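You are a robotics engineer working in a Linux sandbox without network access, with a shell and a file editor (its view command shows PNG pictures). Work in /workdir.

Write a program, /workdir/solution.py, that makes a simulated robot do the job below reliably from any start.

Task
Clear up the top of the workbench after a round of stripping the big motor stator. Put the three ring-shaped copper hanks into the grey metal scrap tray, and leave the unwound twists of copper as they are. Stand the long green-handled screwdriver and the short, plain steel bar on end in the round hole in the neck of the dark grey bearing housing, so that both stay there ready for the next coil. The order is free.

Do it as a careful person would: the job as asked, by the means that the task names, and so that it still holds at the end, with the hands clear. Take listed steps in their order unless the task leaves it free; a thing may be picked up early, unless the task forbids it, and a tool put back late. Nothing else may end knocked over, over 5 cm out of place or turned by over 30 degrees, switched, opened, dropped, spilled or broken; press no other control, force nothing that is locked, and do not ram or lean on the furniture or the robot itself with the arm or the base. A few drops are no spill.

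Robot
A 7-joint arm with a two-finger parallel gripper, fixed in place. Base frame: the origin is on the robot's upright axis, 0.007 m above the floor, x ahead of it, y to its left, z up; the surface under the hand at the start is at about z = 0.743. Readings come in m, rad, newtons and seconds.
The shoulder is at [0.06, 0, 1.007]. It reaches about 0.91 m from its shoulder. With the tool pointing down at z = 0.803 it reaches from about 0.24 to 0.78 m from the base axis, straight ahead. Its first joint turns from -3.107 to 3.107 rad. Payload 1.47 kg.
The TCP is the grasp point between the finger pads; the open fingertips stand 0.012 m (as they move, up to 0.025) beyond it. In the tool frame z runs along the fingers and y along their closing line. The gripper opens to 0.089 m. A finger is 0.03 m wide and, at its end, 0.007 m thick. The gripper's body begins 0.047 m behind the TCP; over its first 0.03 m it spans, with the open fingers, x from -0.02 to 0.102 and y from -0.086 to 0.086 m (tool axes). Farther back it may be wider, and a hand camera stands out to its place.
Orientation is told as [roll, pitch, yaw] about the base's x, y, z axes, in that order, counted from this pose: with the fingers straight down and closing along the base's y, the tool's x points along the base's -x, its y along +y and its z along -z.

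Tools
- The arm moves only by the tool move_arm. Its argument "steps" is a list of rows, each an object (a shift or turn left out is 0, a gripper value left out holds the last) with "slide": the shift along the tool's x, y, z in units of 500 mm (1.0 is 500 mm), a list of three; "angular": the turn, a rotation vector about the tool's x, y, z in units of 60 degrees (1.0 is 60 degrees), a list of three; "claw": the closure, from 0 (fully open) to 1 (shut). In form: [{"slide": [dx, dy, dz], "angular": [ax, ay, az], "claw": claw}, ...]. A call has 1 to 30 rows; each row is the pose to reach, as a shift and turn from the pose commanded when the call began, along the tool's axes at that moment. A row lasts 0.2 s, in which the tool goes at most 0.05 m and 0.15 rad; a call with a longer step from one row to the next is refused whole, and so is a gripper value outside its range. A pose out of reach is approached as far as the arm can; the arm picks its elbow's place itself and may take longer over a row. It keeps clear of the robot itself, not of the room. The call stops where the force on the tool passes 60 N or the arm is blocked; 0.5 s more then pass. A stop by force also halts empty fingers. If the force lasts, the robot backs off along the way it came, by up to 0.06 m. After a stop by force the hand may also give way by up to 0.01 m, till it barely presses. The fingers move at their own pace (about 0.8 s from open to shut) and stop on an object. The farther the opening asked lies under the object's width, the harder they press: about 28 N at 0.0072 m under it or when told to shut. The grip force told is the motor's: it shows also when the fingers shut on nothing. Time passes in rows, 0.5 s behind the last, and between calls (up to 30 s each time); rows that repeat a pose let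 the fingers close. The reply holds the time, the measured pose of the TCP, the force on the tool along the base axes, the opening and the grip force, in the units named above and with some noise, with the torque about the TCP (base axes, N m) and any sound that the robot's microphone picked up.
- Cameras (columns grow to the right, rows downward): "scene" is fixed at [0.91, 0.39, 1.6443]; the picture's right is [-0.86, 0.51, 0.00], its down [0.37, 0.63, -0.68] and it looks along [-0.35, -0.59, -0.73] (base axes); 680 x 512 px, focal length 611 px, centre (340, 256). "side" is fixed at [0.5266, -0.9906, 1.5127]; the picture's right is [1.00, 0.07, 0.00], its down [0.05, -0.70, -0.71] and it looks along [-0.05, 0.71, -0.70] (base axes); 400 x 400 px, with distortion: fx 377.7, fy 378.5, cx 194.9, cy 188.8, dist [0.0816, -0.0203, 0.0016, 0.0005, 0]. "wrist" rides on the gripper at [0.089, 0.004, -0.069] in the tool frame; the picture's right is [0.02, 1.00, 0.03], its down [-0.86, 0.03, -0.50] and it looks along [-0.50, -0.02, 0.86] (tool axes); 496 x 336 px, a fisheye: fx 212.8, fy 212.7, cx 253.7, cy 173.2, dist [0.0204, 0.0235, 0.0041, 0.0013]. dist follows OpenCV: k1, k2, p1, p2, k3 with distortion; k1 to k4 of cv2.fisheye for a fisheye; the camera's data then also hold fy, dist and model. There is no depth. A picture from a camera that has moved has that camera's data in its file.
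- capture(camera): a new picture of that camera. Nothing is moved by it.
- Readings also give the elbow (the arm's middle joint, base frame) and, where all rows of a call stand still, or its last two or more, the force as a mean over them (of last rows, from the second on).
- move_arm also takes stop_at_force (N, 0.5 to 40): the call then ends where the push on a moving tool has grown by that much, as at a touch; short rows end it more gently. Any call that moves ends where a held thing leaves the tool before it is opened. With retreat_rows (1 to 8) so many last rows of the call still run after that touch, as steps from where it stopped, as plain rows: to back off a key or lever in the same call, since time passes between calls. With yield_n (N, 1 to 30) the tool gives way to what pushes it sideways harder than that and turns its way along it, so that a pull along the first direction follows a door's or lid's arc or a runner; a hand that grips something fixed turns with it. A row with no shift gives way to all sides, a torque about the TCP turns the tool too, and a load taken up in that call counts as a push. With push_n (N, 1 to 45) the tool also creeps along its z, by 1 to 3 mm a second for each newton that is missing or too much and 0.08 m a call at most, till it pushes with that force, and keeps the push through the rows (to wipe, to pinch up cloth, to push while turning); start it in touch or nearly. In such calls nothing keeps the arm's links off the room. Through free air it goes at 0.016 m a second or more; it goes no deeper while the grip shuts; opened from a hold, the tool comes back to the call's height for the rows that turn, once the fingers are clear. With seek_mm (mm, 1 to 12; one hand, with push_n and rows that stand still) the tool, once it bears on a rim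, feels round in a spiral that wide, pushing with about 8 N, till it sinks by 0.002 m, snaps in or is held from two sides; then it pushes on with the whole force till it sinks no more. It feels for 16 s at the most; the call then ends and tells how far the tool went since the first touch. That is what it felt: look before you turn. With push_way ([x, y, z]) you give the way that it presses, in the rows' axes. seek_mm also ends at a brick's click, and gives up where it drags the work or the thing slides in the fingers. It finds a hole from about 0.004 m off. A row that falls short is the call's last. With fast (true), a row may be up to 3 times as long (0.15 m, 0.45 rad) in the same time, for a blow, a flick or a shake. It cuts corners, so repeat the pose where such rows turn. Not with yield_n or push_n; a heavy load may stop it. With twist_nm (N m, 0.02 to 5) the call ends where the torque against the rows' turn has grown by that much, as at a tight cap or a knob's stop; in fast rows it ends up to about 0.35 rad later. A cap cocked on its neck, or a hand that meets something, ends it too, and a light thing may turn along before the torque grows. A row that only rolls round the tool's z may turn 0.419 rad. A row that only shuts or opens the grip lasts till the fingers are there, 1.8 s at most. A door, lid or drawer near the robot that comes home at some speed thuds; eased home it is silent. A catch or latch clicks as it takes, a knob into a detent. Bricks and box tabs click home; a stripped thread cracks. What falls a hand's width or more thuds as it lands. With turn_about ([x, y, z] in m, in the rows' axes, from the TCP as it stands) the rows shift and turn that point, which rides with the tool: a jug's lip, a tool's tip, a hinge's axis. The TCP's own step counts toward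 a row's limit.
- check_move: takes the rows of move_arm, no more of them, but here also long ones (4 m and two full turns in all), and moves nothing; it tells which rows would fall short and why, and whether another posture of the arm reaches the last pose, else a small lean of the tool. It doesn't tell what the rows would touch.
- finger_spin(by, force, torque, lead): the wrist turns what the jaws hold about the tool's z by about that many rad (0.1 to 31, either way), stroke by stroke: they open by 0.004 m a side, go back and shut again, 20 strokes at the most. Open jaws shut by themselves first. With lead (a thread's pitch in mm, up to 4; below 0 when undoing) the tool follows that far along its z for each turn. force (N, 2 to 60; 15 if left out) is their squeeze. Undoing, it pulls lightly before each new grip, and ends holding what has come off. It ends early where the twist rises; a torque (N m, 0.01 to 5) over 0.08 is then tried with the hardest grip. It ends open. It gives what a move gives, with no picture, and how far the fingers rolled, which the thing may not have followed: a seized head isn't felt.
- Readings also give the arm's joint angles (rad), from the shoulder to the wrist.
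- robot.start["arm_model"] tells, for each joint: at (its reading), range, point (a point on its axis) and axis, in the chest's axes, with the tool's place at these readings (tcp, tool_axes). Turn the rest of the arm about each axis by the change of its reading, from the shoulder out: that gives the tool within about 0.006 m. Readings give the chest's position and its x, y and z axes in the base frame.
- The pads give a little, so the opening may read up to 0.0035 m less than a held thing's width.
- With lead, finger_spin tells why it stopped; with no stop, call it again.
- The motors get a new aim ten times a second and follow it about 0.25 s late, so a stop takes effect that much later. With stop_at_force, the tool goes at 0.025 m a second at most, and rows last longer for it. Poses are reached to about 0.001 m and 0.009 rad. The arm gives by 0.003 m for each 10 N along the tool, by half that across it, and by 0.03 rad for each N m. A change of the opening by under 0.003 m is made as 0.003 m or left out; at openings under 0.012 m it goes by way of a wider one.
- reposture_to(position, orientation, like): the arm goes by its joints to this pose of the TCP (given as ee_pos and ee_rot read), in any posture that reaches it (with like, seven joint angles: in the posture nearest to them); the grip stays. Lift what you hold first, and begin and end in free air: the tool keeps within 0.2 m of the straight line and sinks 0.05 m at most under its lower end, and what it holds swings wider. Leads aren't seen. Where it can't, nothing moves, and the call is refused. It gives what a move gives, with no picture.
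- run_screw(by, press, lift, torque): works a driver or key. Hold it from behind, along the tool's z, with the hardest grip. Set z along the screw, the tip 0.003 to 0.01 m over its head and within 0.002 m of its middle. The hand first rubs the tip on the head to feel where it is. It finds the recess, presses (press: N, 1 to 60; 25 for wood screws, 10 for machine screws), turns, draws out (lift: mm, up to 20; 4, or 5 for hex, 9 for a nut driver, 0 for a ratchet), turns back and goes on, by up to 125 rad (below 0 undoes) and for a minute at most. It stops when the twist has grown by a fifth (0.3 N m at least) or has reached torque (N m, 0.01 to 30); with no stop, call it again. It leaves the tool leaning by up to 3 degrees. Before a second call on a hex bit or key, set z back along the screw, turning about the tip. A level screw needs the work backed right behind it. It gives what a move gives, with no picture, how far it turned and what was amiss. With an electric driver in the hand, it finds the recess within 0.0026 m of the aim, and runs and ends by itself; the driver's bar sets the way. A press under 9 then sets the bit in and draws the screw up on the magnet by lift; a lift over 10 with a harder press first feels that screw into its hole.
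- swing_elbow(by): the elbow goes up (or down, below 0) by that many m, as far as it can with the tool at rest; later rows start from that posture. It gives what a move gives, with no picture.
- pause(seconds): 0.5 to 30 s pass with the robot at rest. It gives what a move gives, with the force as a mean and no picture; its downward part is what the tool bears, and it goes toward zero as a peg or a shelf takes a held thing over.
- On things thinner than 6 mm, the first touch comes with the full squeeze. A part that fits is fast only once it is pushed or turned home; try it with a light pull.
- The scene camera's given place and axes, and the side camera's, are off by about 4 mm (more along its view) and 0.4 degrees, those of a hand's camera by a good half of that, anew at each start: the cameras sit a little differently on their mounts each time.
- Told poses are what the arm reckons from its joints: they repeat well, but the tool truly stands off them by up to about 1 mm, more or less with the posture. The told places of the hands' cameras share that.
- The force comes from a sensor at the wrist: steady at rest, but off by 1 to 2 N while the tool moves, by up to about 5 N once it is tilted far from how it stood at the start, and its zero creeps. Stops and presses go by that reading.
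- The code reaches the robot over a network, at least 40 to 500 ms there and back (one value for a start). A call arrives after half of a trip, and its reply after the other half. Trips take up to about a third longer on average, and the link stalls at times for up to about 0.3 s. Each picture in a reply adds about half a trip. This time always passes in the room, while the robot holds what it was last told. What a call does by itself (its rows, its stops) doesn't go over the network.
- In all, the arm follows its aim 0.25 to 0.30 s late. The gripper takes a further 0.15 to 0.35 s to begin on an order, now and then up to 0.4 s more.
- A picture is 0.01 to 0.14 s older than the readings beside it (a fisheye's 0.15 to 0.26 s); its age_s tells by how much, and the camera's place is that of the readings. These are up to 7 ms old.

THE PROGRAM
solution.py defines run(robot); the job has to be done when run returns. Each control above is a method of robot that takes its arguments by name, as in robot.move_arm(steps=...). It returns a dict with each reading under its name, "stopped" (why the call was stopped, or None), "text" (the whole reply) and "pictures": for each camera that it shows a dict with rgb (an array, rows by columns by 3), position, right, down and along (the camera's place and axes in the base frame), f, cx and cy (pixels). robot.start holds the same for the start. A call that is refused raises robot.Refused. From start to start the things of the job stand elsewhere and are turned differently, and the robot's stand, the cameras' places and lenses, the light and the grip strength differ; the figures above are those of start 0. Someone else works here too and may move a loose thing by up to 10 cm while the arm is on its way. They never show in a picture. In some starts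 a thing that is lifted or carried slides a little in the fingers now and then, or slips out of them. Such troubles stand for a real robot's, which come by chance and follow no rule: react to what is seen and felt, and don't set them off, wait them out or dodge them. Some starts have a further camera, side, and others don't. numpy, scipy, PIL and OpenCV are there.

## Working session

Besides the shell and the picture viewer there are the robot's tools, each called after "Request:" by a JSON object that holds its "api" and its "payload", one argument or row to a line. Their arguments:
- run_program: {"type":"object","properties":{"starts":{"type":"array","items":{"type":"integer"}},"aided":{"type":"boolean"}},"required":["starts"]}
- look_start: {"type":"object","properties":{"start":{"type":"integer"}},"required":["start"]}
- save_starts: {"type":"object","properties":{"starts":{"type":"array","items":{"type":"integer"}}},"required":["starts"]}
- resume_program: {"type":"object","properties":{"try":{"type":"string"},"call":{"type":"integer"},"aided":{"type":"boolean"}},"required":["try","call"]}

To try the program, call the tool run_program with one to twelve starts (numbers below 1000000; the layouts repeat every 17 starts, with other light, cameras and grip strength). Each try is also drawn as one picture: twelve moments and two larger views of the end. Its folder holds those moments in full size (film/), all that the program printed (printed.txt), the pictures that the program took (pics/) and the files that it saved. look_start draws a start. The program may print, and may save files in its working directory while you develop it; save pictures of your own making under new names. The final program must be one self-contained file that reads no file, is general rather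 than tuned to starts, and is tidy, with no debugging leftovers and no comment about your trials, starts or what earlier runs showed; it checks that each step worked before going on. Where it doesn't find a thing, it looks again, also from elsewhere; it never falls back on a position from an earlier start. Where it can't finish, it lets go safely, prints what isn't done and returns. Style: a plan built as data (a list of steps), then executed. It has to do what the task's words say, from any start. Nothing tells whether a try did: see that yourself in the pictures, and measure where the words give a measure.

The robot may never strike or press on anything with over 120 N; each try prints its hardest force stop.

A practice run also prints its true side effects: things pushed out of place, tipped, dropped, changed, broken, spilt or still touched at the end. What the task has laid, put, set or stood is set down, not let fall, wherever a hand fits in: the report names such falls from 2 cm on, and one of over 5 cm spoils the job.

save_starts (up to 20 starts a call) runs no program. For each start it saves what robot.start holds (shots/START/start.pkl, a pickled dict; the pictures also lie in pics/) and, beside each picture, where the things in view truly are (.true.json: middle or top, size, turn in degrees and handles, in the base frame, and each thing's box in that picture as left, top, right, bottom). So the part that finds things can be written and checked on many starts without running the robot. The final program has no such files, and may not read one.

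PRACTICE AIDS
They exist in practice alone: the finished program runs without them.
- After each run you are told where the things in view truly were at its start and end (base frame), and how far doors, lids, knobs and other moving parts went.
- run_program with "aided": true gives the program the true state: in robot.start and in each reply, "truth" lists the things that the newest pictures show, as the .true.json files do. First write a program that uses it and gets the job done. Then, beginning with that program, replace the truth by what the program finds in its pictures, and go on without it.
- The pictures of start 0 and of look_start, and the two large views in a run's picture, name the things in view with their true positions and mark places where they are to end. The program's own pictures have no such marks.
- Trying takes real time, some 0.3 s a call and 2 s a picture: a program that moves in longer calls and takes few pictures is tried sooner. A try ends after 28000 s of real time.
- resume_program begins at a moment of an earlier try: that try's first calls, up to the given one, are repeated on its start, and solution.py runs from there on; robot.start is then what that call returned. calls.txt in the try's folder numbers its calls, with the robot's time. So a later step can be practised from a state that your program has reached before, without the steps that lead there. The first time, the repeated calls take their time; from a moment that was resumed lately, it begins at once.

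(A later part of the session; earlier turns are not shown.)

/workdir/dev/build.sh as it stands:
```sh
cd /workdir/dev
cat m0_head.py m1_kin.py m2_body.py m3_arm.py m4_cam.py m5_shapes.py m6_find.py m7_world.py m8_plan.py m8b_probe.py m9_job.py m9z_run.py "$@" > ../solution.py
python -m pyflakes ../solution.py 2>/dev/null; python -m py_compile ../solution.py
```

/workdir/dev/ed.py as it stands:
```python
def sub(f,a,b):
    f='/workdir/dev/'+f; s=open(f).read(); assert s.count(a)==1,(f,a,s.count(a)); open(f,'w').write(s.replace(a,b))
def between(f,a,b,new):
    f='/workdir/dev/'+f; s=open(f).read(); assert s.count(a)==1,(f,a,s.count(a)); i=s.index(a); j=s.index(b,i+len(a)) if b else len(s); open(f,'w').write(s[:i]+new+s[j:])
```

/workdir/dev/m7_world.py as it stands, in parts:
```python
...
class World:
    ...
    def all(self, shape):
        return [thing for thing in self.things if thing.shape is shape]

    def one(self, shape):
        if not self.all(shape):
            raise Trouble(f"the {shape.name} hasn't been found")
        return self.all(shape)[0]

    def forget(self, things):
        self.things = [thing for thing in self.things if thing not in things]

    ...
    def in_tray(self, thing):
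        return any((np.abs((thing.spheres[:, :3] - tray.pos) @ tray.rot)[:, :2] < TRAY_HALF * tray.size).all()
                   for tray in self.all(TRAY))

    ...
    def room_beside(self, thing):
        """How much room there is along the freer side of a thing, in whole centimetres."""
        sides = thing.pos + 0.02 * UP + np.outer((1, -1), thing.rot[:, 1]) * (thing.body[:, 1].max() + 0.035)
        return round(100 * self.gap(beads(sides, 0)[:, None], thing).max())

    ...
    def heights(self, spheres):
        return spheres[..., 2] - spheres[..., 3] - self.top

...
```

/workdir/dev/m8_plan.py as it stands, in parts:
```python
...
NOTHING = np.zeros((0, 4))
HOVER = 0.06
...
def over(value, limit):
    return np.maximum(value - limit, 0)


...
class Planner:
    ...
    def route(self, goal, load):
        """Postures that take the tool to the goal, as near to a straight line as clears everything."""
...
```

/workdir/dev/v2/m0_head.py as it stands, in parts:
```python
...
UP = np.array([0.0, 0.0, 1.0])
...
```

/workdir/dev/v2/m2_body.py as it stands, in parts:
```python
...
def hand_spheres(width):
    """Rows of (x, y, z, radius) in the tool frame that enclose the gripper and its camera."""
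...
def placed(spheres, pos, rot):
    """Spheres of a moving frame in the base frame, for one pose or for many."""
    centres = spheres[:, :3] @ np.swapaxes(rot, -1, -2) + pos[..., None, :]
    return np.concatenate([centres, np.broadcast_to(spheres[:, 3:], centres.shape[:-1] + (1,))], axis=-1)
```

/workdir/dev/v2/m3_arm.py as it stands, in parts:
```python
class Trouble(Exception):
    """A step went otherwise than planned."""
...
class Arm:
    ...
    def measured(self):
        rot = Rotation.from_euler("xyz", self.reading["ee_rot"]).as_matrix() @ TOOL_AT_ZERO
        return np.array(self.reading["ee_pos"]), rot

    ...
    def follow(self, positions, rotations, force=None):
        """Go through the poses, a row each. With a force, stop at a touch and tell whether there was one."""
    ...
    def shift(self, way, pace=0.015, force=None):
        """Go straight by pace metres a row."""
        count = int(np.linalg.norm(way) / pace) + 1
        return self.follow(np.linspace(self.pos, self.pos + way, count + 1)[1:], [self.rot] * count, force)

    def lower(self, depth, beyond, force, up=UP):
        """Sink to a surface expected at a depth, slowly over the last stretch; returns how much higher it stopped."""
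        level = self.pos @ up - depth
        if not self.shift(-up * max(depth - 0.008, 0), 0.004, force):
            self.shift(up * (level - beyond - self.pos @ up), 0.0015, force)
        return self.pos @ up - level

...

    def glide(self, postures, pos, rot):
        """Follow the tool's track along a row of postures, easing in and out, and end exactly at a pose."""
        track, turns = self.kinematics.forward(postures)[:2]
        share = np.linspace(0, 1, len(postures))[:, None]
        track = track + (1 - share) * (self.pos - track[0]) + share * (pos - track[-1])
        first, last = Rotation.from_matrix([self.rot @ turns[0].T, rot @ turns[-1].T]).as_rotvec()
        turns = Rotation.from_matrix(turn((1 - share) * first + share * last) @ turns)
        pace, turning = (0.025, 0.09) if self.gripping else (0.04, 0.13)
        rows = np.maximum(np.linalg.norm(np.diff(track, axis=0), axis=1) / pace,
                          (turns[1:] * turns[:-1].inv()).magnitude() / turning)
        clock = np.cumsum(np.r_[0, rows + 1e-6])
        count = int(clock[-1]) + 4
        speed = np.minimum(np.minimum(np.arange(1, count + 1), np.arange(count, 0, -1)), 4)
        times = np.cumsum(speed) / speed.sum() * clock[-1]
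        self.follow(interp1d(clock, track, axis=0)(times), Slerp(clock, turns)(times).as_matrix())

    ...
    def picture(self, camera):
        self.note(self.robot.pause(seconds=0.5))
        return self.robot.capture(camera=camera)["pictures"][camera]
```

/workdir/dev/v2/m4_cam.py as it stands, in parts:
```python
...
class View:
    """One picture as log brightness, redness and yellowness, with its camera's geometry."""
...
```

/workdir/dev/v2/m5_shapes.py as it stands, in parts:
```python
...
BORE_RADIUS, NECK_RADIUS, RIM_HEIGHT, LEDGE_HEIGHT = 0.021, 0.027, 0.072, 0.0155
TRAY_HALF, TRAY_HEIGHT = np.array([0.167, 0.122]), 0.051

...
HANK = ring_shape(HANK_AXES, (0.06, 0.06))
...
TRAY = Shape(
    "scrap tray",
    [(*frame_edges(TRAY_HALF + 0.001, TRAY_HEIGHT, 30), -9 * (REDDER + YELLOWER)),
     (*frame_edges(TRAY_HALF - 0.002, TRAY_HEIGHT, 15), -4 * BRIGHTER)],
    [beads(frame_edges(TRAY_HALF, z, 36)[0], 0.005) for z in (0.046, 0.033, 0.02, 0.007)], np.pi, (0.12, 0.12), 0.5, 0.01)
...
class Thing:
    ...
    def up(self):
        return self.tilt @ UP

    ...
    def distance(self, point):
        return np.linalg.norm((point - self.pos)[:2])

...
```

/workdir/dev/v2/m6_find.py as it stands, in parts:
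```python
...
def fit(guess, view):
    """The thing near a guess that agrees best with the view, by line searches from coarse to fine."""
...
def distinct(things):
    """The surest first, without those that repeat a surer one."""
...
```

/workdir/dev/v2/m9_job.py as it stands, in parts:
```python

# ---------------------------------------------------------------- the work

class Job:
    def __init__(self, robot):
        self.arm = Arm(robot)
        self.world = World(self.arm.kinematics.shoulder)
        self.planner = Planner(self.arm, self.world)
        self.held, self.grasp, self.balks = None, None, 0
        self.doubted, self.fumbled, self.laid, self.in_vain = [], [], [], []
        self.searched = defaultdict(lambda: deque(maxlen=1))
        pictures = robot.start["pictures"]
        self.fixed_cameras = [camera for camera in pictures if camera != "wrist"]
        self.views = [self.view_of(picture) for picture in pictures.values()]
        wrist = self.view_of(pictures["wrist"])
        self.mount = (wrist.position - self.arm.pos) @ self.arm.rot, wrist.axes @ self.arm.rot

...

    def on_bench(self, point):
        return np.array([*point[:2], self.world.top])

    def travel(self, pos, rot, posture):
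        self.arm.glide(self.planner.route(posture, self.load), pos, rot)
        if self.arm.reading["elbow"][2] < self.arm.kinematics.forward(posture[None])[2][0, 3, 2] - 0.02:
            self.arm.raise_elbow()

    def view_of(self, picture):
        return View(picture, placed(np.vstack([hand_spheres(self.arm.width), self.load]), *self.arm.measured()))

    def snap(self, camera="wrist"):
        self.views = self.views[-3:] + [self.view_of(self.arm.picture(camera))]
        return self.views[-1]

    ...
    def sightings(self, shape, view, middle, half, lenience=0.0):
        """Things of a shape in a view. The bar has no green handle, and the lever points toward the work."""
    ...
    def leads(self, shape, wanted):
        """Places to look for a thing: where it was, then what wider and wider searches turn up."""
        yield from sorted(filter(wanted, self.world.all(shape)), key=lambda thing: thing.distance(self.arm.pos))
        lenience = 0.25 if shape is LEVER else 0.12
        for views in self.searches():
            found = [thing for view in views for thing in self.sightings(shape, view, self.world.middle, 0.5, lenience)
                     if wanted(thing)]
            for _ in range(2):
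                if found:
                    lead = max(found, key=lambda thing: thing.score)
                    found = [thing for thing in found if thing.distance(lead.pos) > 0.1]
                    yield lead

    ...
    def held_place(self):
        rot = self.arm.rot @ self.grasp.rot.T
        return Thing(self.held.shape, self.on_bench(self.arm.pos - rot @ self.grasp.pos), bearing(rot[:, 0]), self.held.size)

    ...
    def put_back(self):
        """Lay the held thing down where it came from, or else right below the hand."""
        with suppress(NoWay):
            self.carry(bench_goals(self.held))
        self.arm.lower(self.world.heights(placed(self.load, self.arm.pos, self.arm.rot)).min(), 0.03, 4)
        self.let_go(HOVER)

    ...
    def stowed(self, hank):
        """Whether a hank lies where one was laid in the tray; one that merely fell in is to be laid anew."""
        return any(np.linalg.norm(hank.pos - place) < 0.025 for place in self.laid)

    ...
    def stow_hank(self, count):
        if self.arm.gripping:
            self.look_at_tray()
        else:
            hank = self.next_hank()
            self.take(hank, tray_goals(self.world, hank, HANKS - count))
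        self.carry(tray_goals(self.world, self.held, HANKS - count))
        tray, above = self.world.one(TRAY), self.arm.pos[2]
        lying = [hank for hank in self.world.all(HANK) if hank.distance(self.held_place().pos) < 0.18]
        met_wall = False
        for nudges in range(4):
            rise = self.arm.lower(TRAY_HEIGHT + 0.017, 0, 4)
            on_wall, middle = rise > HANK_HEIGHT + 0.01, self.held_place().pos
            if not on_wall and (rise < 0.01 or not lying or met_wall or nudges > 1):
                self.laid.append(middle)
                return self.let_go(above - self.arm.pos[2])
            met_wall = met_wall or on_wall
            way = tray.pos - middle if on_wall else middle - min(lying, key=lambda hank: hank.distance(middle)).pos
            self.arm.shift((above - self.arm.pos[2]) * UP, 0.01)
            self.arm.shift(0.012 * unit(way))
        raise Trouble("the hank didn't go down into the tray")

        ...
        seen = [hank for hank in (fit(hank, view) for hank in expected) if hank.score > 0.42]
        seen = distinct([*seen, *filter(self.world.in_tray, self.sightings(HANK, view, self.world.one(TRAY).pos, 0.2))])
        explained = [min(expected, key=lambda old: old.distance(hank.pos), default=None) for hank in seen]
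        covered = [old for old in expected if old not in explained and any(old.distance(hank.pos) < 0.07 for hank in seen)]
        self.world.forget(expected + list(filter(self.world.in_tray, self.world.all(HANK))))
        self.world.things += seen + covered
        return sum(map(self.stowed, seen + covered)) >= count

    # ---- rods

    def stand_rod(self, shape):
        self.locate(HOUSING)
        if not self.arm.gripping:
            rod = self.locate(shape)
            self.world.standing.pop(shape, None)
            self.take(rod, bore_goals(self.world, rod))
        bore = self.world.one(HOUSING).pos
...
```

```bash
cd /workdir/dev; cat m6_find.py m8b_probe.py; cat hp.py lg.sh sheet.py; diff v2/m9_job.py m9_job.py; diff v2/m8_plan.py m8_plan.py
```

```text
# ---------------------------------------------------------------- finding things

def agreement(thing, view, poses, reach):
    """How well the view bears out the thing's edges at each pose (x, y, yaw, length scale, width scale)."""
    shape, rot = thing.shape, (thing.tilt @ turn(np.outer(poses[:, 2], UP))).transpose(0, 2, 1)
    scale = np.column_stack([poses[:, 3:], np.ones(len(poses))])[:, None]
    points = (shape.points * scale) @ rot + np.column_stack([poses[:, :2], np.full(len(poses), thing.pos[2])])[:, None]
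    across = reach * shape.normals @ rot
    votes = np.tanh(((view.sample(points - across) - view.sample(points + across)) * shape.contrast).sum(2))
    return np.nan_to_num(votes).mean(1)


def fit(guess, view):
    """The thing near a guess that agrees best with the view, by line searches from coarse to fine."""
    shape, pose = guess.shape, np.array([*guess.pos[:2], guess.yaw, *guess.size])
    length, width = np.abs(shape.points[:, :2]).max(0)
    along, across = np.pad(guess.rot.T[:2, :2], ((0, 0), (0, 3)))
    spin, longer, wider = np.diag([0, 0, 1 / length, 1 / length, 1 / width])[2:]
    pairs = zip(((across, spin), (along, longer), (across, wider)), (shape.period, *shape.stretch))
    moves = [across, along] + [spin] * bool(shape.period)
    moves += [(shift + sign * change) / 2 for (shift, change), free in pairs if free for sign in (1, -1)]
    for span, reach in (3 * shape.grain, shape.grain), (2 * shape.grain, 0.003), (shape.grain, 0.002), (0.003, 0.002):
        for move in moves:
            poses = pose + np.outer(np.linspace(-span, span, 17), move)
            poses[:, 3:] = np.clip(poses[:, 3:], 1 - shape.stretch, 1 + shape.stretch)
            scores = agreement(guess, view, poses, reach) - 1e-4 * np.abs(np.arange(17) - 8)
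            weights = np.exp((scores - scores.max()) / 0.004) * (np.abs(np.arange(17) - scores.argmax()) <= 3)
            pose = np.average(poses, 0, weights)
    score = agreement(guess, view, pose[None], 0.003)[0]
    return replace(guess, pos=np.array([*pose[:2], guess.pos[2]]), yaw=pose[2], size=pose[3:], score=score)


def guesses(shape, view, middle, half, count, step=0.004):
    """Likely places of a shape, from a vote of its edges over a square of the bench."""
    margin = int(np.linalg.norm(shape.points[:, :2], axis=1).max() / step) + 4
    cells = 2 * int(half / step) + 1
    plane = grid(middle, (cells // 2 + margin) * step, step)
    levels = np.round(shape.points[:, 2] / 0.006) * 0.006
    blur = shape.grain / step
    turns = np.arange(0, max(shape.period, 0.01), 1.3 * blur / margin)
    votes, slopes, maps = np.zeros((len(turns), cells, cells), np.float32), {}, {}
    for point, normal, contrast, level in zip(shape.points, shape.normals, shape.contrast, levels):
        kind = (level, *contrast)
        if kind not in slopes:
            image = view.sample(plane + level * UP) @ contrast.astype(np.float32)
            slopes[kind] = [cv2.GaussianBlur(np.nan_to_num(d) * blur, (0, 0), 0.6 * blur) for d in np.gradient(image)]
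        for vote, yaw in zip(votes, turns):
            sector = round((bearing(normal) + yaw) / (np.pi / 8)) % 16
            if (kind, sector) not in maps:
                (cos, sin, _), (dy, dx) = heading(sector * np.pi / 8).astype(np.float32), slopes[kind]
                maps[kind, sector] = np.tanh(-2 * (dx * cos + dy * sin) - 0.5 * abs(dy * cos - dx * sin))
            spot = complex(*point[:2]) * np.exp(1j * yaw) / step
            column, row = margin + round(spot.real), margin + round(spot.imag)
            vote += maps[kind, sector][row:row + cells, column:column + cells]
    best, found = votes.max(0) / len(levels), []
    while len(found) < count and best.max() > 0.4 * shape.needed:
        row, column = np.unravel_index(best.argmax(), best.shape)
        found.append(Thing(shape, plane[margin + row, margin + column], turns[votes[:, row, column].argmax()]))
        cv2.circle(best, (int(column), int(row)), int(0.03 / step), 0, -1)
    return found


def distinct(things):
    """The surest first, without those that repeat a surer one."""
    kept = []
    for thing in sorted(things, key=lambda thing: -thing.score):
        if all(thing.distance(other.pos) > 0.03 for other in kept):
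            kept.append(thing)
    return kept


def detect(shape, view, middle, half):
    """What may be things of a shape in a square round the middle."""
    return distinct(fit(guess, view) for guess in guesses(shape, view, middle, half, 6))


def propped_hanks(view, middle):
    """Hanks that lie on something or lean against it, and so look larger or narrower from above."""
    return [replace(ring, shape=HANK, size=ring.size * squash, score=ring.score - 0.1) for squash in ([1, 1], [1, 0.6])
            for ring in detect(ring_shape(HANK_AXES * squash, (0.2, 0.3)), view, middle + HANK_HEIGHT * UP, 0.1)
            if ring.score - 0.1 > HANK.needed]


def tube_sides(view, points, tangents, radius):
    """How a round tube through the points differs from what lies on either side of it; NaN where it isn't seen."""
    sideways = unit(np.cross(tangents, points - view.position))
    return np.array([view.sample(points + 0.5 * radius * side) - view.sample(points + (radius + 0.004) * side)
                     for side in (sideways, -sideways)])


def hank_in_space(guess, views):
    """A propped hank with its height and tilt, from views of several sides."""
    random, (line, normals) = np.random.default_rng(0), oval(*HANK_AXES, HANK_HEIGHT / 2, 32)
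    poses = np.r_[guess.pos, 0, 0, 0, 1][None]
    for spread in np.geomspace(0.025, 0.0007, 16):
        poses = random.choice(poses, 1500) + spread * random.normal(size=(1500, 7)) * [0.5, 0.5, 1, 25, 25, 8, 4]
        poses[:, 6] = np.clip(poses[:, 6], 0.93, 1.07)
        rot = (turn(poses[:, 3:6]) @ guess.rot).transpose(0, 2, 1)
        points, tangents = poses[:, None, :3] + poses[:, None, 6:] * line @ rot, np.cross(UP, normals) @ rot
        scores = np.nan_to_num([np.tanh(7 * tube_sides(view, points, tangents, HANK_WALL / 2) @ REDDER) for view in views])
        poses = poses[np.argsort(-scores.mean((0, 1, 3)))[:25]]
    best = poses.mean(0)
    return replace(guess, pos=best[:3], tilt=turn(best[3:6]), size=np.full(2, best[6]))


def stray_copper(view, thing):
    """Points round a thing where something else lies that is much redder than the ground."""
    ground = view.sample((thing.outline + 0.009 * thing.shape.normals @ thing.rot.T)[None]) @ REDDER
    plane = grid(0.01 * UP, 0.14, 0.003) @ thing.rot.T + thing.pos
    points = plane[binary_opening(view.sample(plane) @ REDDER > np.nanpercentile(ground, 30) + 0.2)]
    return points[cKDTree(thing.spheres[:, :3]).query(points)[0] > 0.016]


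def main_cluster(hanks):
    """Those of some would-be hanks that lie together where the evidence is strongest."""
    clusters = [[other for other in hanks if other.distance(hank.pos) < 0.25] for hank in hanks]
    return max(clusters, key=lambda cluster: sum(hank.score - 0.4 for hank in cluster), default=[])


def resting_poses(shape, bore, ways):
    """Feet and axes of rods as they may stand in the bore, one for each way that they pass its rim."""
    count, random = len(ways), np.random.default_rng(1)
    at_rim = heading(ways) * random.uniform(0.013, 0.018, (count, 1)) + RIM_HEIGHT * UP
    if shape is DRIVER:
        feet = -heading(ways) * random.uniform(-0.004, 0.011, (count, 1))
    else:
        feet = heading(ways + random.normal(0, 1.5, count)) * 0.014 + LEDGE_HEIGHT * UP
    return bore + feet, unit(at_rim - feet)


def rod_spheres(shape, feet, axes):
    """The room that rods take when they stand on these feet along these axes."""
    along = HANDLING[shape].length / 2 - shape.body[:, 0]
    return np.vstack([np.column_stack([foot + np.outer(along, axis), shape.body[:, 3]]) for foot, axis in zip(feet, axes)])


def standing_rod(shape, view, bore):
    """Score and spheres of the rod that best explains a streak rising out of the bore, seen beside the bore's mouth."""
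    count, random, (start, end, radius, cue) = 8000, np.random.default_rng(0), HANDLING[shape].streak
    feet, axes = resting_poses(shape, bore, random.uniform(0, 2 * np.pi, count))
    feet += random.normal(0, 0.0015, (count, 3))
    points = feet[:, None] + np.linspace(start, end, 16)[:, None] * axes[:, None]
    rays, mouth = points - view.position, bore + RIM_HEIGHT * UP - view.position
    beside_mouth = np.linalg.norm(rays * mouth[2] / rays[..., 2:] - mouth, axis=2) > NECK_RADIUS
    votes = np.where(beside_mouth, cue(tube_sides(view, points, axes[:, None], radius)), np.nan)
    scores = np.nansum(votes, 1) / np.maximum(np.isfinite(votes).sum(1), 12)
    best = [scores.argmax()]
    return scores.max(), rod_spheres(shape, feet[best], axes[best])



# ---------------------------------------------------------------- feeling into the bore

WALL_TOUCH, FLOOR_TOUCH, FIRM_TOUCH = 1.1, 1.8, 3.0


class Probe:
    """Feels for a seat in the bore with the lower end of a held rod."""

    def __init__(self, arm, tip, bore):
        self.arm, self.tip_in_tool, self.bore = arm, tip, bore
        self.ahead = unit(arm.rot[:, 2] * [1, 1, 0])
        self.across = np.cross(UP, self.ahead)

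    @property
    def tip(self):
        """Where the rod's end should be, from the foot of the bore's axis."""
        return self.arm.pos + self.arm.rot @ self.tip_in_tool - self.bore

    def rise_to(self, height):
        self.arm.shift((height - self.tip[2]) * UP, 0.006)

    def withdraw(self):
        self.rise_to(max(ENTRY_HEIGHT, self.tip[2] + 0.01))

    def sound(self, lowest=-0.03, force=FLOOR_TOUCH):
        """Sink until something is touched and tell at which height."""
        self.arm.shift((lowest - self.tip[2]) * UP, 0.002, force)
        return self.tip[2]

    def sidle(self, place):
        """Go level toward a place and tell whether a wall was met; one near the bore's axis has to be met twice."""
        touched = self.arm.shift((place - self.tip) * [1, 1, 0], 0.001, WALL_TOUCH)
        if touched and np.linalg.norm(self.tip[:2]) < 0.0115:
            return self.arm.shift((place - self.tip) * [1, 1, 0], 0.001, FLOOR_TOUCH)
        return touched

    def find_walls(self):
        """Get the tip into the bore; returns two places opposite each other where it meets the wall and the floor."""
        for offset in (0, 0.02, -0.02, 0.04, -0.04):
            entry = offset * self.ahead
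            self.arm.shift((entry - self.tip) * [1, 1, 0], 0.003, FLOOR_TOUCH)
            height, walls = self.sound() + 0.022, []
            for side in (self.across, -self.across):
                self.rise_to(height)
                if not self.sidle(entry + 0.025 * side):
                    break
                self.arm.shift(-0.002 * side)
                self.sound()
                walls.append(self.tip)
            else:
                return walls
            self.withdraw()
        raise Trouble("the bore wasn't felt")

    def seat_blade(self):
        """Lower the blade through the hole in the bore's floor and lean the shaft against the rim."""
        first, last = self.find_walls()
        ledge = max(first[2], last[2])
        for offset in (0, 0.007, -0.007, 0.014, -0.014):
            self.rise_to(ledge + 0.005)
            self.sidle((first + last) / 2 + offset * self.ahead)
            if self.sound(ledge - 0.025) < ledge - 0.006:
                self.sound(ledge - 0.025, FIRM_TOUCH)
                self.arm.shift(0.001 * UP)
                self.arm.pivot(self.bore + self.tip, np.cross(UP, self.ahead) * LEAN, FLOOR_TOUCH)
                return
        raise Trouble("the blade didn't find the middle of the bore")

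    def seat_bar(self, leaning):
        """Stand the bar on the bore's floor close to the wall, on the side away from what leans there."""
        side = self.across * (-1 if leaning @ self.across > 0 else 1)
        for offset in (0, -0.007, 0.007, -0.018, 0.018):
            entry = (offset - 0.004 * leaning @ self.ahead) * self.ahead + 0.007 * side
            self.arm.shift((entry - self.tip) * [1, 1, 0], 0.003, FLOOR_TOUCH)
            if self.sound(RIM_HEIGHT - 0.02) < RIM_HEIGHT - 0.015 and self.sidle(entry + 0.018 * side):
                self.arm.shift(-0.0005 * side)
                if self.sound(force=FIRM_TOUCH) < LEDGE_HEIGHT + 0.02:
                    return
            self.withdraw()
        raise Trouble("the bar didn't reach the bore's floor")

from rl import *
import time
seen=set()
for r in runs('03[89]*')+runs('03[0-7]*'):
    n=int(r.split('start')[1])%17
    if n in seen: continue
    L=runlog(r); E=[e for e in L if (e['step'] or '').startswith('1 of')]
    if not E: continue
    seen.add(n); e=E[0]
    st=pickle.load(open(f'/workdir/shots/{n}/start.pkl','rb'))
    class R: start=st
    arm=Arm(R); w=World(arm.kinematics.shoulder); w.top=e['top']; P=Planner(arm,w)
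    SH={s.name:s for s in (HANK,BAR,DRIVER,HOUSING,TRAY,LEVER)}
    for nm,p,y,s in e['things']: w.enter(Thing(SH[nm],p,y,s,1))
    w.middle=np.mean([h.pos for h in w.all(HANK)],0); todo=w.all(HANK); v=view(L[0]); out=[]; t0=time.time(); laid=[]
    stray_copper=lambda *a: np.zeros((0,3))
    for k in range(3):
        h=min(todo,key=lambda t:(-w.room_beside(t),t.distance(w.one(TRAY).pos))); todo.remove(h)
        G,Q=P.picks(h,grasps_on(h),0.054,v); goals=tray_goals(w,h,2-k)
        i,pos,rot,q=P.transfer(G,Q,goals,0.054); g=G[i]; arm.reading=dict(st,**{'joint angles':q})
        R_=rot@g.rot.T; c=pos-R_@g.pos; new=Thing(HANK,np.array([*c[:2],w.top]),bearing(R_[:,0]),h.size)
        s=g.pos+0.015*g.rot[:,2]; gap=min([cKDTree(o.spheres[:,:3]).query(new.spheres[:,:3])[0].min()-0.02 for o in laid],default=0.099)
        out.append('r%d s%2.0f t%.2f c%4.1f sl%.1f d%.2f q3 %.2f gap%3.0f'%(w.room_beside(h),np.degrees(np.arctan2(abs(s[1])/.036,abs(s[0])/.059)),np.arccos(-g.rot[2,2].clip(-1,1)),g.cost,np.arccos(min(R_[2,2],1)),new.distance(w.shoulder),q[3],gap*1000))
        w.forget([h]); w.things.append(new); laid.append(new)
    print('%2d'%n,' | '.join(out),'%.1fs'%(time.time()-t0))
q=np.array([[0,0.8,0,a,0,1,0] for a in (0.4,0.5,0.6,0.7,0.8)]); p,r=arm.kinematics.forward(q)[:2]; print(np.linalg.norm(p-0.247*r[:,:,2]-w.shoulder,axis=1))
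# usage: lg.sh run 'from regex' 'to regex' [extra grep -v]
sed -n "/$2/,/$3/p" /workdir/runs/$1/log.txt | sed -E 's/ +0\.7[3-6][0-9]? *\] (-?[0-9]+ \[)/] \1/g; s/  +/ /g' | grep -v -E "${4:-xxxx}" | cut -c1-${W:-210}
import sys, glob, os
from PIL import Image, ImageDraw
run, lo, hi = sys.argv[1], int(sys.argv[2]), int(sys.argv[3]); cols = int(sys.argv[4]) if len(sys.argv) > 4 else 5
fs = [f for f in sorted(glob.glob(f'/workdir/runs/{run}/pics/*_wrist.png')) if lo <= int(os.path.basename(f)[:3]) <= hi]
W = 1600 // cols; H = W * 336 // 496
s = Image.new('RGB', (W * cols, H * ((len(fs) + cols - 1) // cols)))
for i, f in enumerate(fs):
    im = Image.open(f).convert('RGB').resize((W, H)); ImageDraw.Draw(im).text((4, 4), os.path.basename(f)[:3], fill='yellow'); s.paste(im, (i % cols * W, i // cols * H))
s.save('/tmp/a.png')
7a8
> SLANT = 0.2
47a49
>     """A hank's weight has the least leverage at the middle of a long side, and upright fingers reach the deepest."""
49,51c51,53
<         points, normals = oval(*HANK_AXES * thing.size, 0, 16)
<         sites = [(*point[:2], bearing(normal) + np.pi / 2, 2 * normal[0] ** 2) for point, normal in zip(points, normals)]
<         tilts, leans = [(0, 0), (0.2, 0.2), (0.35, 0.6), (0.5, 1.4), (0.7, 3)], [(0, 0), (0.12, 1)]
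---
>         points, normals = oval(*HANK_AXES * thing.size, 0, 12)
>         sites = np.column_stack([points[:, :2], bearing(normals) + np.pi / 2, 5 * (np.abs(normals[:, 0]) > 0.1)])
>         tilts, leans = [(0, 0), (0.1, 0.2), (0.2, 0.7), (0.35, 7), (0.6, 10)], [(0, 0), (0.1, 2)]
185c187
<         hint = 60 * over(stretch, 0.7) + 6 * over(rot[:, 2, 2], 0)
---
>         hint = 60 * over(stretch, 0.7) + 2000 * over(stretch, 0.725) + 6 * over(rot[:, 2, 2], 0)
205c207,210
<     """Places on the tray's floor that keep off its walls and off other hanks, and leave the near side to those to come."""
---
>     """Places on the tray's floor that keep off its walls and off other hanks, and leave the near side to those to come.
> 
>     To reach farther, a hank may be set down a little aslant, its near edge first.
>     """
220c225,226
<     cost = 500 * over(np.linalg.norm((pos - world.shoulder)[:, :2], axis=1), 0.77) ** 2
---
>     outward = (pos - world.shoulder) * [1, 1, 0]
>     cost = 30000 * over(np.linalg.norm(outward, axis=1), 0.76) ** 3
230,231c236,239
<     rise = (TRAY_HEIGHT + 0.02) * UP
<     return Goals(np.tile(pos + rise, (2, 1)), turn(np.outer(np.r_[yaw, yaw + np.pi], UP)), np.tile(cost, 2),
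---
>     place, flip, aslant = np.array(list(product(np.argsort(cost)[:200], (0, 1), (0, 1)))).T
>     rot = turn(SLANT * aslant[:, None] * unit(np.cross(outward[place], UP))) @ turn(np.outer(yaw[place] + np.pi * flip, UP))
>     sunk, rise = world.heights(placed(hank.body, pos[place], rot)).min(1), (TRAY_HEIGHT + 0.03) * UP
>     return Goals(pos[place] - np.outer(sunk, UP) + rise, rot, cost[place] + 1.5 * aslant,
```

```bash
cd /workdir/dev; cat t_force.py; ls -t ../runs | head -30; for r in $(ls -t ../runs | head -12); do echo == $r; head -c 600 ../runs/$r/printed.txt; done
```

```text
def run(robot):
    print(' | '.join(l for l in robot.start['text'].split('\n') if not l.startswith('chest'))[:700])
    print([t for t in robot.capture(camera='wrist').get('truth', []) if 'hank' in t['name']])
061_start1023
060_start1023
059_start1023
058_start1023
057_start1023
056_start1023
055_start1023
054_start1023
053_start1023
052_start1023
051_start951377
050_start951377
049_start951377
048_start951377
048_start1023
048_start1017
048_start1024
048_start1025
048_start1020
048_start73541
048_start1021
048_start1022
048_start1018
048_start408216
048_start1019
047_start1012
047_start1016
047_start1010
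047_start1013
047_start1015
== 061_start1023
{'name': 'tied copper hank', 'centre': [0.585, 0.251, 0.755], 'size': [0.141, 0.092, 0.02], 'yaw': -89.0, 'tilt': 0, 'foot_top_z': [0.745, 0.765]}
(90, 0, 0) 1>1 1>1 0>0 0>1 2>1 1>1 0>1 1>4 0>0 1>1 0>0 0>0 1>1 5>4 0>0 0>1
(90, 0.2, 0) 6>6 5>5 0>0 5>5 0>0 0>0 6>8 6>6 6>6 0>3 6>6 2>4 5>10 1>1 0>1 0>0
(90, 0.35, 0) X>X 3>4 0>0 X>X 0>0 X>X 0>0 0>0 8>7 0>2 0>0 16>X 2>2 X>X 0>0 18>18
(0, 0, 0) 0>0 0>5 0>0 0>0 0>0 X>X RX>X RX>X 0>0 1>1 0>0 0>0 0>0 1>1 0>0 0>0
(0, 0.2, 0) 3>8 0>1 3>5 X>X 2>3 1>1 1>1 1>1 X>X 0>0 1>X 1>2 0>1 1>1 0>0 0>0
(0, 0.35, 0) 0>0 X>X RX>X X>X 1>11 0>5 RX>X 0>8 4>4 1>1 0>4 RX>X 0>== 060_start1023
{'name': 'tied copper hank', 'centre': [0.585, 0.251, 0.755], 'size': [0.141, 0.092, 0.02], 'yaw': -89.0, 'tilt': 0, 'foot_top_z': [0.745, 0.765]}
short [ 0.59  1.24  0.01  0.42 -0.14  1.61 -0.74]
short [ 0.69  1.18  0.05  0.52 -0.23  1.74 -0.56]
short [ 0.67  1.26 -0.03  0.41 -0.27  1.64 -1.04]
short [ 0.61  1.25 -0.04  0.38 -0.07  1.67 -0.61]
short [ 0.72  1.25 -0.05  0.45 -0.3   1.48 -1.46]
short [ 0.59  1.22 -0.03  0.46 -0.09  1.6  -0.63]
short [ 0.56  1.29  0.3   0.37 -0.45  1.61 -1.02]
short [ 0.6   1.28  0.3   0.35 -0.39  1.86 -0.36]
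short [ 0.58  1.26  0.2   0.41 -0.39  1.52 -1.32]
sho== 059_start1023
{'name': 'tied copper hank', 'centre': [0.585, 0.251, 0.755], 'size': [0.141, 0.092, 0.02], 'yaw': -89.0, 'tilt': 0, 'foot_top_z': [0.745, 0.765]}
Traceback (most recent call last):
  File "solution.py", line 1523, in run
    arm.open_to(0.054); arm.shift((top + 0.11 - arm.pos[2]) * UP); arm.raise_elbow(); hk = truth(arm.pos)
{'name': 'tied copper hank', 'centre': [0.585, 0.251, 0.755], 'size': [0.141, 0.092, 0.02], 'yaw': -89.0, 'tilt': 0, 'foot_top_z': [0.745, 0.765]}
Traceback (most recent call last):
  File "solution.py", line 1502, in run
    arm.open_to(0.054); goto(pos + 0.06 * UP, rot)
                        ~~~~^^^^^^^^^^^^^^^^^^^^^^
  File "solution.py", line 1482, in goto
    arm.glide(np.l== 057_start1023
time_s: 332.7 | ee_pos: [0.6122, 0.5914, 0.8064] | ee_rot: [-0.14, 0.717, -2.318] | ft_force: [0.3, -0.4, 0.4] | torque: [0.03, 0.04, 0.07] | width: 0.0 | gripper_force: 23.1 | joint angles: [0.651, 1.066, 0.243, 1.225, 0.087, 0.168, -0.265] | elbow: [0.2759, 0.1801, 1.1039] | joints allow a turn about the tool's z of: [3.84, -3.491]
[{'name': 'tied copper hank', 'centre': [0.547, 0.568, 0.758], 'size': [0.141, 0.092, 0.02], 'yaw': -117.0, 'tilt': 0, 'foot_top_z': [0.748, 0.768]}, {'name': 'tied copper hank', 'centre': [0.358, 0.518, 0.005], 'size': [0.141, 0.092, 0.02], 'yaw': 64.0, 'tilt': 1== 056_start1023
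{'name': 'tied copper hank', 'centre': [0.585, 0.251, 0.755], 'size': [0.141, 0.092, 0.02], 'yaw': -89.0, 'tilt': 0, 'foot_top_z': [0.745, 0.765]}
site 90 tilt 0 rise -0.0016 w 0.02 | tilt 0 0.823 -> 5 0.816 w 0.02
site 45 tilt 0.35 rise -0.0010 w 0.0248 | tilt 1 0.756 -> 0 0.755 w 0.0
site 0 tilt 0 rise -0.0022 w 0.0296 | tilt 0 0.823 -> 0 0.823 w 0.0296
site 67 tilt 0.35 rise -0.0013 w 0.0229 | tilt 0 0.823 -> 0 0.824 w 0.0229
site 90 tilt 0 rise -0.0016 w 0.0192 | tilt 0 0.823 -> 0 0.823 w 0.0192
site 45 tilt 0.35 rise -0.0026 w 0.0248 | tilt 24 0.807 -> 6 0.761 w 0.0
site 0 tilt 0 rise 0.0== 055_start1023
{'name': 'tied copper hank', 'centre': [0.585, 0.251, 0.755], 'size': [0.141, 0.092, 0.02], 'yaw': -89.0, 'tilt': 0, 'foot_top_z': [0.745, 0.765]}
site 90 tilt 0.2 lean 0 up 0.0012 rise -0.0016 w 0.02 [-0.6, 1.1, 3.9] grip 28.0 | tilt 0 0 tq [ 0.17  0.02 -0.05] F -5.1 w 0.02
site 90 tilt 0.35 lean 0 up 0.0012 rise -0.0017 w 0.02 [-0.6, -0.7, 2.9] grip 28.4 | tilt 0 0 tq [ 0.18  0.1  -0.07] F -5.4 w 0.02
site 90 tilt 0.5 lean 0 up 0.0012 rise 0.0131 w 0.0189 [-1.0, 0.0, 0.5] grip 21.2 | tilt 0 0 tq [-0.02  0.07  0.01] F 0.2 w 0.0
site 79 tilt 0.2 lean 0 up 0.0012 rise -0.0026 w 0.0229 [-0.1, 0.== 054_start1023
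{'name': 'tied copper hank', 'centre': [0.585, 0.251, 0.755], 'size': [0.141, 0.092, 0.02], 'yaw': -89.0, 'tilt': 0, 'foot_top_z': [0.745, 0.765]}
site 90 tilt 0 lean 0 up 0.0012 rise -0.0011 w 0.02 [0.2, 0.4, 3.6] grip 28.3 | tilt 0 0 tq [0.15 0.07 0.  ] F -5.6 w 0.02
site 90 tilt 0 lean 0 up 0.0012 rise -0.0011 w 0.02 [0.9, -0.4, 3.3] grip 27.6 | tilt 0 0 tq [0.16 0.06 0.01] F -5.4 w 0.0196
site 79 tilt 0 lean 0 up 0.0012 rise -0.0020 w 0.0226 [0.1, 0.4, 3.2] grip 28.0 | tilt 1 2 tq [-0.16 -0.07 -0.01] F -5.2 w 0.0226
site 67 tilt 0 lean 0 up 0.0012 rise -0.0012 w 0.0229 [-1.6, 0.3, 3.3] gri== 053_start1023
{'name': 'tied copper hank', 'centre': [0.585, 0.251, 0.755], 'size': [0.141, 0.092, 0.02], 'yaw': -89.0, 'tilt': 0, 'foot_top_z': [0.745, 0.765]}
Traceback (most recent call last):
  File "solution.py", line 1500, in run
    arm.open_to(0.054); goto(pos + 0.06 * UP, rot)
                        ~~~~^^^^^^^^^^^^^^^^^^^^^^
  File "solution.py", line 1483, in goto
    arm.follow(np.== 052_start1023
{'name': 'tied copper hank', 'centre': [0.594, 0.392, 0.784], 'size': [0.141, 0.092, 0.02], 'yaw': -167.0, 'tilt': 32, 'foot_top_z': [0.731, 0.837]}
Traceback (most recent call last):
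  File "solution.py", line 1481, in run
    show('start', r)
    ~~~~^^^^^^^^^^^^
  File "solution.py", line 1476, in show
    hk = min([t for t in tr if 'hank' in t['name']], key=lambda t: np.linalg== 051_start951377
time_s: 194.2 | ee_pos: [0.092, 0.724, 1.0601] | ee_rot: [-0.365, 0.318, -2.362] | ft_force: [-0.2, 0.3, -2.4] | torque: [-0.11, -0.13, 0.02] | width: 0.0212 | gripper_force: 28.2 | joint angles: [1.56, 0.532, -0.075, 1.229, 0.143, 0.913, 0.604] | elbow: [0.0659, 0.194, 1.2329] | joints allow a turn about the tool's z of: [2.618, -4.014]
== 050_start951377
time_s: 189.5 | ee_pos: [-0.0205, 0.7333, 1.0674] | ee_rot: [0.201, 0.504, -1.524] | ft_force: [-0.2, 0.4, -2.5] | torque: [-0.03, -0.15, 0.0] | width: 0.0212 | gripper_force: 28.2 | joint angles: [1.812, 0.599, -0.101, 1.119, -0.248, 0.965, 0.271] | elbow: [0.0149, 0.204, 1.2199] | joints allow a turn about the tool's z of: [1.571, -3.491]
```

```bash
cd /workdir/runs; cat 049_start951377/printed.txt | head -c 1200; echo; ls 048_start951377; cat 048_start951377/printed.txt; cut -c1-150 048_start951377/calls.txt | sed -n 40,110p
```

```text
time_s: 185.7 | ee_pos: [0.1693, 0.8061, 0.8664] | ee_rot: [0.173, 0.487, -1.674] | ft_force: [22.0, -13.3, 6.2] | torque: [-0.33, -0.45, 0.38] | width: 0.0224 | gripper_force: 28.1 | joint angles: [1.506, 1.098, -0.077, 0.829, -0.169, 0.744, 0.161] | elbow: [0.0819, 0.284, 1.0939] | joints allow a turn about the tool's z of: [3.142, -3.491]

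calls.txt
film
film.png
pics
printed.txt
solution.py
3 of 3 hanks in the tray: the arm fell short of its pose
3 of 3 hanks in the tray: the scrap tray wasn't found
3 of 3 hanks in the tray: not seen
3 of 3 hanks in the tray: not seen
3 of 3 hanks in the tray: no free pose is in reach
3 of 3 hanks in the tray: no free pose is in reach
3 of 3 hanks in the tray: not seen
3 of 3 hanks in the tray: no free pose is in reach
3 of 3 hanks in the tray: no free pose is in reach
3 of 3 hanks in the tray: no free pose is in reach
3 of 3 hanks in the tray: no free pose is in reach
3 of 3 hanks in the tray: no free pose is in reach
Not done: 3 of 3 hanks in the tray
40 70.1 s move_arm
41 71.3 s pause
42 71.5 s capture
43 74.3 s move_arm
44 79.2 s move_arm
45 80.5 s pause
46 80.7 s capture
47 84.4 s move_arm
48 86.9 s move_arm
49 87.8 s move_arm
50 89.6 s move_arm
51 91.9 s move_arm
52 95.8 s move_arm
53 99.7 s move_arm
54 102.0 s move_arm
55 103.7 s move_arm
56 105.9 s move_arm
57 108.7 s move_arm
58 109.9 s pause
59 110.1 s capture
60 113.8 s move_arm
61 115.1 s pause
62 115.3 s capture
63 117.6 s move_arm
64 121.8 s move_arm
65 123.0 s pause
66 123.2 s capture
67 126.8 s move_arm
68 129.3 s move_arm
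69 130.2 s move_arm
70 132.0 s move_arm
71 134.3 s move_arm
72 140.5 s move_arm
73 144.5 s move_arm
74 146.4 s move_arm
75 148.2 s move_arm
76 150.3 s move_arm
77 154.2 s move_arm
78 155.5 s pause
79 155.7 s capture
80 159.8 s move_arm
81 161.0 s pause
82 161.2 s capture
83 163.3 s move_arm
84 168.3 s move_arm
85 169.6 s pause
86 169.8 s capture
87 173.5 s move_arm
88 175.8 s move_arm
89 176.8 s move_arm
90 178.5 s move_arm
91 180.9 s move_arm
92 185.7 s move_arm
93 189.5 s move_arm
94 194.2 s move_arm
95 195.4 s pause
96 195.6 s capture
97 197.1 s pause
98 197.3 s capture
99 198.6 s pause
100 198.8 s capture
101 202.9 s move_arm
102 204.1 s pause
103 204.3 s capture
104 209.4 s move_arm
105 210.6 s pause
106 210.8 s capture
107 214.3 s move_arm
108 215.5 s pause
109 215.7 s capture
110 221.2 s move_arm
```

```bash
cd /workdir/dev; cat > e1.py <<'EOF'
from ed import *
sub('m8_plan.py','2000 * over(stretch, 0.725)','2000 * over(stretch, 0.718)')
sub('m3_arm.py','''    def glide(self, postures, pos, rot):''','''    def glide(self, postures, pos, rot, force=None):''')
sub('m3_arm.py','''        self.follow(interp1d(clock, track, axis=0)(times), Slerp(clock, turns)(times).as_matrix())''',
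'''        return self.follow(interp1d(clock, track, axis=0)(times), Slerp(clock, turns)(times).as_matrix(), force)''')
sub('m9_job.py','''    def on_bench(self, point):''','''    @property
    def clearance(self):
        """How high the lowest point of the fingers and their load is over the bench."""
        return self.world.heights(self.hand).min()

    def on_bench(self, point):''')
sub('m9_job.py','''    @property
    def clearance(self):''','''    @property
    def hand(self):
        """Spheres round the hand and its load, where they are now."""
        return placed(np.vstack([hand_spheres(self.arm.width), self.load]), *self.arm.measured())

    @property
    def clearance(self):''')
sub('m9_job.py','''        self.arm.glide(self.planner.route(posture, self.load), pos, rot)
        if self.arm.reading''','''        """Go to a pose. A hank may droop out of the room planned for it, so it is carried by feel."""
        force = SNAG if self.arm.gripping and self.held.shape is HANK else None
        if self.arm.glide(self.planner.route(posture, self.load), pos, rot, force):
            self.arm.shift(HOVER * UP, 0.005)
            raise Trouble("the hank met something on its way")
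        if self.arm.reading''')
sub('m9_job.py','''    def view_of(self, picture):
        return View(picture, placed(np.vstack([hand_spheres(self.arm.width), self.load]), *self.arm.measured()))

''','')
sub('m9_job.py','[self.view_of(picture) for picture','[View(picture, self.hand) for picture')
sub('m9_job.py','wrist = self.view_of(pictures["wrist"])','wrist = View(pictures["wrist"], NOTHING)')
sub('m9_job.py','[self.view_of(self.arm.picture(camera))]','[View(self.arm.picture(camera), self.hand)]')
sub('m9_job.py','self.arm.lower(self.world.heights(placed(self.load, self.arm.pos, self.arm.rot)).min(), 0.03, 4)','self.arm.lower(self.clearance, 0.03, 4)')
sub('m9_job.py','self.arm.lower(TRAY_HEIGHT + 0.017, 0, 4)','self.arm.lower(self.clearance - TRAY_FLOOR, 0, 4)')
sub('m5_shapes.py','TRAY_HALF, TRAY_HEIGHT = np.array([0.167, 0.122]), 0.051','TRAY_HALF, TRAY_HEIGHT, TRAY_FLOOR = np.array([0.167, 0.122]), 0.051, 0.002')
sub('m9_job.py','''# ---------------------------------------------------------------- the work

''','''# ---------------------------------------------------------------- the work

SNAG = 6.0


''')
sub('m9_job.py','''        """Places to look for a thing: where it was, then what wider and wider searches turn up."""
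        yield from sorted(filter(wanted, self.world.all(shape)), key=lambda thing: thing.distance(self.arm.pos))''',
'''        """Places to look for a thing: where it has fallen, where it lies freest, then what wider and wider searches turn up."""
        yield from sorted(filter(wanted, self.world.all(shape)),
                          key=lambda thing: (thing.score > 0, -self.world.room_beside(thing), thing.distance(self.arm.pos)))''')
EOF
python e1.py; grep -n "laid\|stowed" m9_job.py
```

```text
13:        self.doubted, self.fumbled, self.laid, self.in_vain = [], [], [], []
269:    def stowed(self, hank):
270:        """Whether a hank lies where one was laid in the tray; one that merely fell in is to be laid anew."""
271:        return any(np.linalg.norm(hank.pos - place) < 0.025 for place in self.laid)
273:    def unstowed(self, hank):
275:        return near and not self.stowed(hank)
286:        hank = self.locate(HANK, self.unstowed)
311:                self.laid.append(middle)
319:    def hanks_stowed(self, count):
320:        """Look whether so many hanks lie in the tray where they were laid, in sight or under another."""
322:        view, expected = self.views[-1], list(filter(self.stowed, self.world.all(HANK)))
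329:        return sum(map(self.stowed, seen + covered)) >= count
```

```bash
cd /workdir/dev; cat > e1.py <<'EOF'
from ed import *
sub('m9_job.py','np.linalg.norm(hank.pos - place) < 0.025 for place in self.laid','np.linalg.norm(hank.pos - laid.pos) < 0.025 for laid in self.laid')
sub('m9_job.py','self.laid.append(middle)','self.laid.append(self.held_place())')
between('m9_job.py','        view, expected = self.views[-1]','    # ---- rods','''        view = self.views[-1]
        seen = [hank for hank in (fit(hank, view) for hank in self.laid) if hank.score > 0.42]
        seen = distinct([*seen, *filter(self.world.in_tray, self.sightings(HANK, view, self.world.one(TRAY).pos, 0.2))])
        explained = [min(self.laid, key=lambda old: old.distance(hank.pos), default=None) for hank in seen]
        covered = [old for old in self.laid if old not in explained and any(old.distance(hank.pos) < 0.07 for hank in seen)]
        self.world.forget([hank for hank in self.world.all(HANK) if self.stowed(hank) or self.world.in_tray(hank)])
        self.world.things += seen + covered
        self.laid = list(filter(self.stowed, seen)) + covered
        return len(self.laid) >= count

''')
EOF
python e1.py; sh build.sh dbg.py; python hp.py | cut -c1-200
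```

```text
 1 r5 s90 t0.10 c 0.3 sl0.0 d0.70 q3 1.00 gap 99 | r5 s90 t0.20 c 1.7 sl0.2 d0.79 q3 0.89 gap  9 | r3 s90 t0.20 c 1.2 sl0.2 d0.79 q3 0.85 gap 10 1.6s
 2 r5 s90 t0.10 c 0.2 sl0.0 d0.70 q3 0.96 gap 99 | r5 s90 t0.20 c 0.7 sl0.2 d0.78 q3 0.96 gap 11 | r3 s90 t0.20 c 1.3 sl0.2 d0.79 q3 1.02 gap  8 1.6s
 3 r5 s90 t0.20 c 0.7 sl0.2 d0.78 q3 1.04 gap 99 | r5 s90 t0.20 c 4.1 sl0.2 d0.79 q3 0.91 gap-16 | r5 s90 t0.22 c 2.7 sl0.2 d0.80 q3 0.75 gap 10 1.6s
 4 r5 s90 t0.10 c 0.6 sl0.2 d0.77 q3 0.83 gap 99 | r5 s90 t0.20 c 0.7 sl0.2 d0.79 q3 0.94 gap-15 | r4 s90 t0.22 c 3.0 sl0.2 d0.80 q3 0.75 gap 10 1.6s
 5 r5 s90 t0.10 c 0.2 sl0.0 d0.70 q3 1.08 gap 99 | r5 s90 t0.20 c 1.0 sl0.2 d0.81 q3 0.63 gap 14 | r5 s30 t0.20 c 6.5 sl0.2 d0.78 q3 0.82 gap 16 1.7s
 6 r5 s90 t0.10 c 0.2 sl0.2 d0.78 q3 0.94 gap 99 | r5 s90 t0.10 c 0.2 sl0.2 d0.78 q3 0.95 gap-19 | r3 s90 t0.22 c 3.3 sl0.2 d0.79 q3 0.82 gap  3 1.6s
 7 r5 s90 t0.20 c 0.9 sl0.0 d0.76 q3 0.95 gap 99 | r5 s90 t0.10 c 0.8 sl0.0 d0.68 q3 1.44 gap 20 | r5 s90 t0.10 c 0.4 sl0.0 d0.60 q3 1.78 gap 10 1.6s
 8 r5 s90 t0.00 c 0.0 sl0.0 d0.67 q3 0.93 gap 99 | r5 s90 t0.10 c 3.2 sl0.2 d0.78 q3 1.00 gap 17 | r5 s90 t0.10 c 0.2 sl0.2 d0.78 q3 0.95 gap 11 1.5s
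 9 r5 s90 t0.10 c 0.3 sl0.0 d0.73 q3 1.06 gap 99 | r4 s90 t0.10 c 1.0 sl0.0 d0.62 q3 1.18 gap 13 | r3 s90 t0.10 c 0.6 sl0.0 d0.72 q3 1.07 gap  7 1.5s
10 r5 s90 t0.10 c 0.2 sl0.0 d0.72 q3 0.82 gap 99 | r4 s90 t0.20 c 0.8 sl0.2 d0.80 q3 0.79 gap  3 | r3 s90 t0.20 c 0.9 sl0.2 d0.80 q3 0.62 gap  7 1.4s
11 r5 s90 t0.10 c 0.2 sl0.0 d0.71 q3 0.86 gap 99 | r5 s90 t0.20 c 1.0 sl0.2 d0.80 q3 0.69 gap 16 | r4 s90 t0.20 c 0.7 sl0.2 d0.79 q3 0.72 gap  5 1.4s
12 r5 s90 t0.00 c 0.0 sl0.0 d0.68 q3 0.97 gap 99 | r4 s90 t0.00 c 0.2 sl0.2 d0.78 q3 1.01 gap 19 | r2 s90 t0.10 c 2.4 sl0.2 d0.75 q3 0.94 gap  7 1.6s
13 r5 s90 t0.10 c 0.2 sl0.0 d0.73 q3 1.03 gap 99 | r5 s90 t0.00 c 2.9 sl0.0 d0.65 q3 1.10 gap 14 | r2 s90 t0.20 c 1.2 sl0.0 d0.74 q3 1.08 gap  6 1.4s
14 r5 s90 t0.20 c 0.7 sl0.0 d0.69 q3 1.04 gap 99 | r5 s90 t0.20 c 1.1 sl0.2 d0.80 q3 0.96 gap 13 | r4 s 0 t0.22 c11.7 sl0.2 d0.77 q3 0.89 gap  6 1.6s
15 r5 s90 t0.20 c 0.7 sl0.2 d0.80 q3 0.97 gap 99 | r4 s90 t0.10 c 0.2 sl0.2 d0.72 q3 0.92 gap  5 | r4 s90 t0.20 c 0.7 sl0.2 d0.81 q3 0.78 gap  4 1.4s
16 r5 s90 t0.10 c 0.4 sl0.0 d0.74 q3 0.97 gap 99 | r5 s90 t0.00 c 0.7 sl0.0 d0.63 q3 1.20 gap 27 | r4 s90 t0.20 c 0.8 sl0.0 d0.75 q3 0.95 gap 16 1.5s
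 0 r5 s90 t0.10 c 0.2 sl0.0 d0.68 q3 0.94 gap 99 | r5 s90 t0.10 c 0.6 sl0.2 d0.78 q3 0.92 gap 12 | r4 s90 t0.10 c 0.2 sl0.2 d0.79 q3 0.93 gap  3 1.6s
[0.721 0.721 0.719 0.716 0.711]
```

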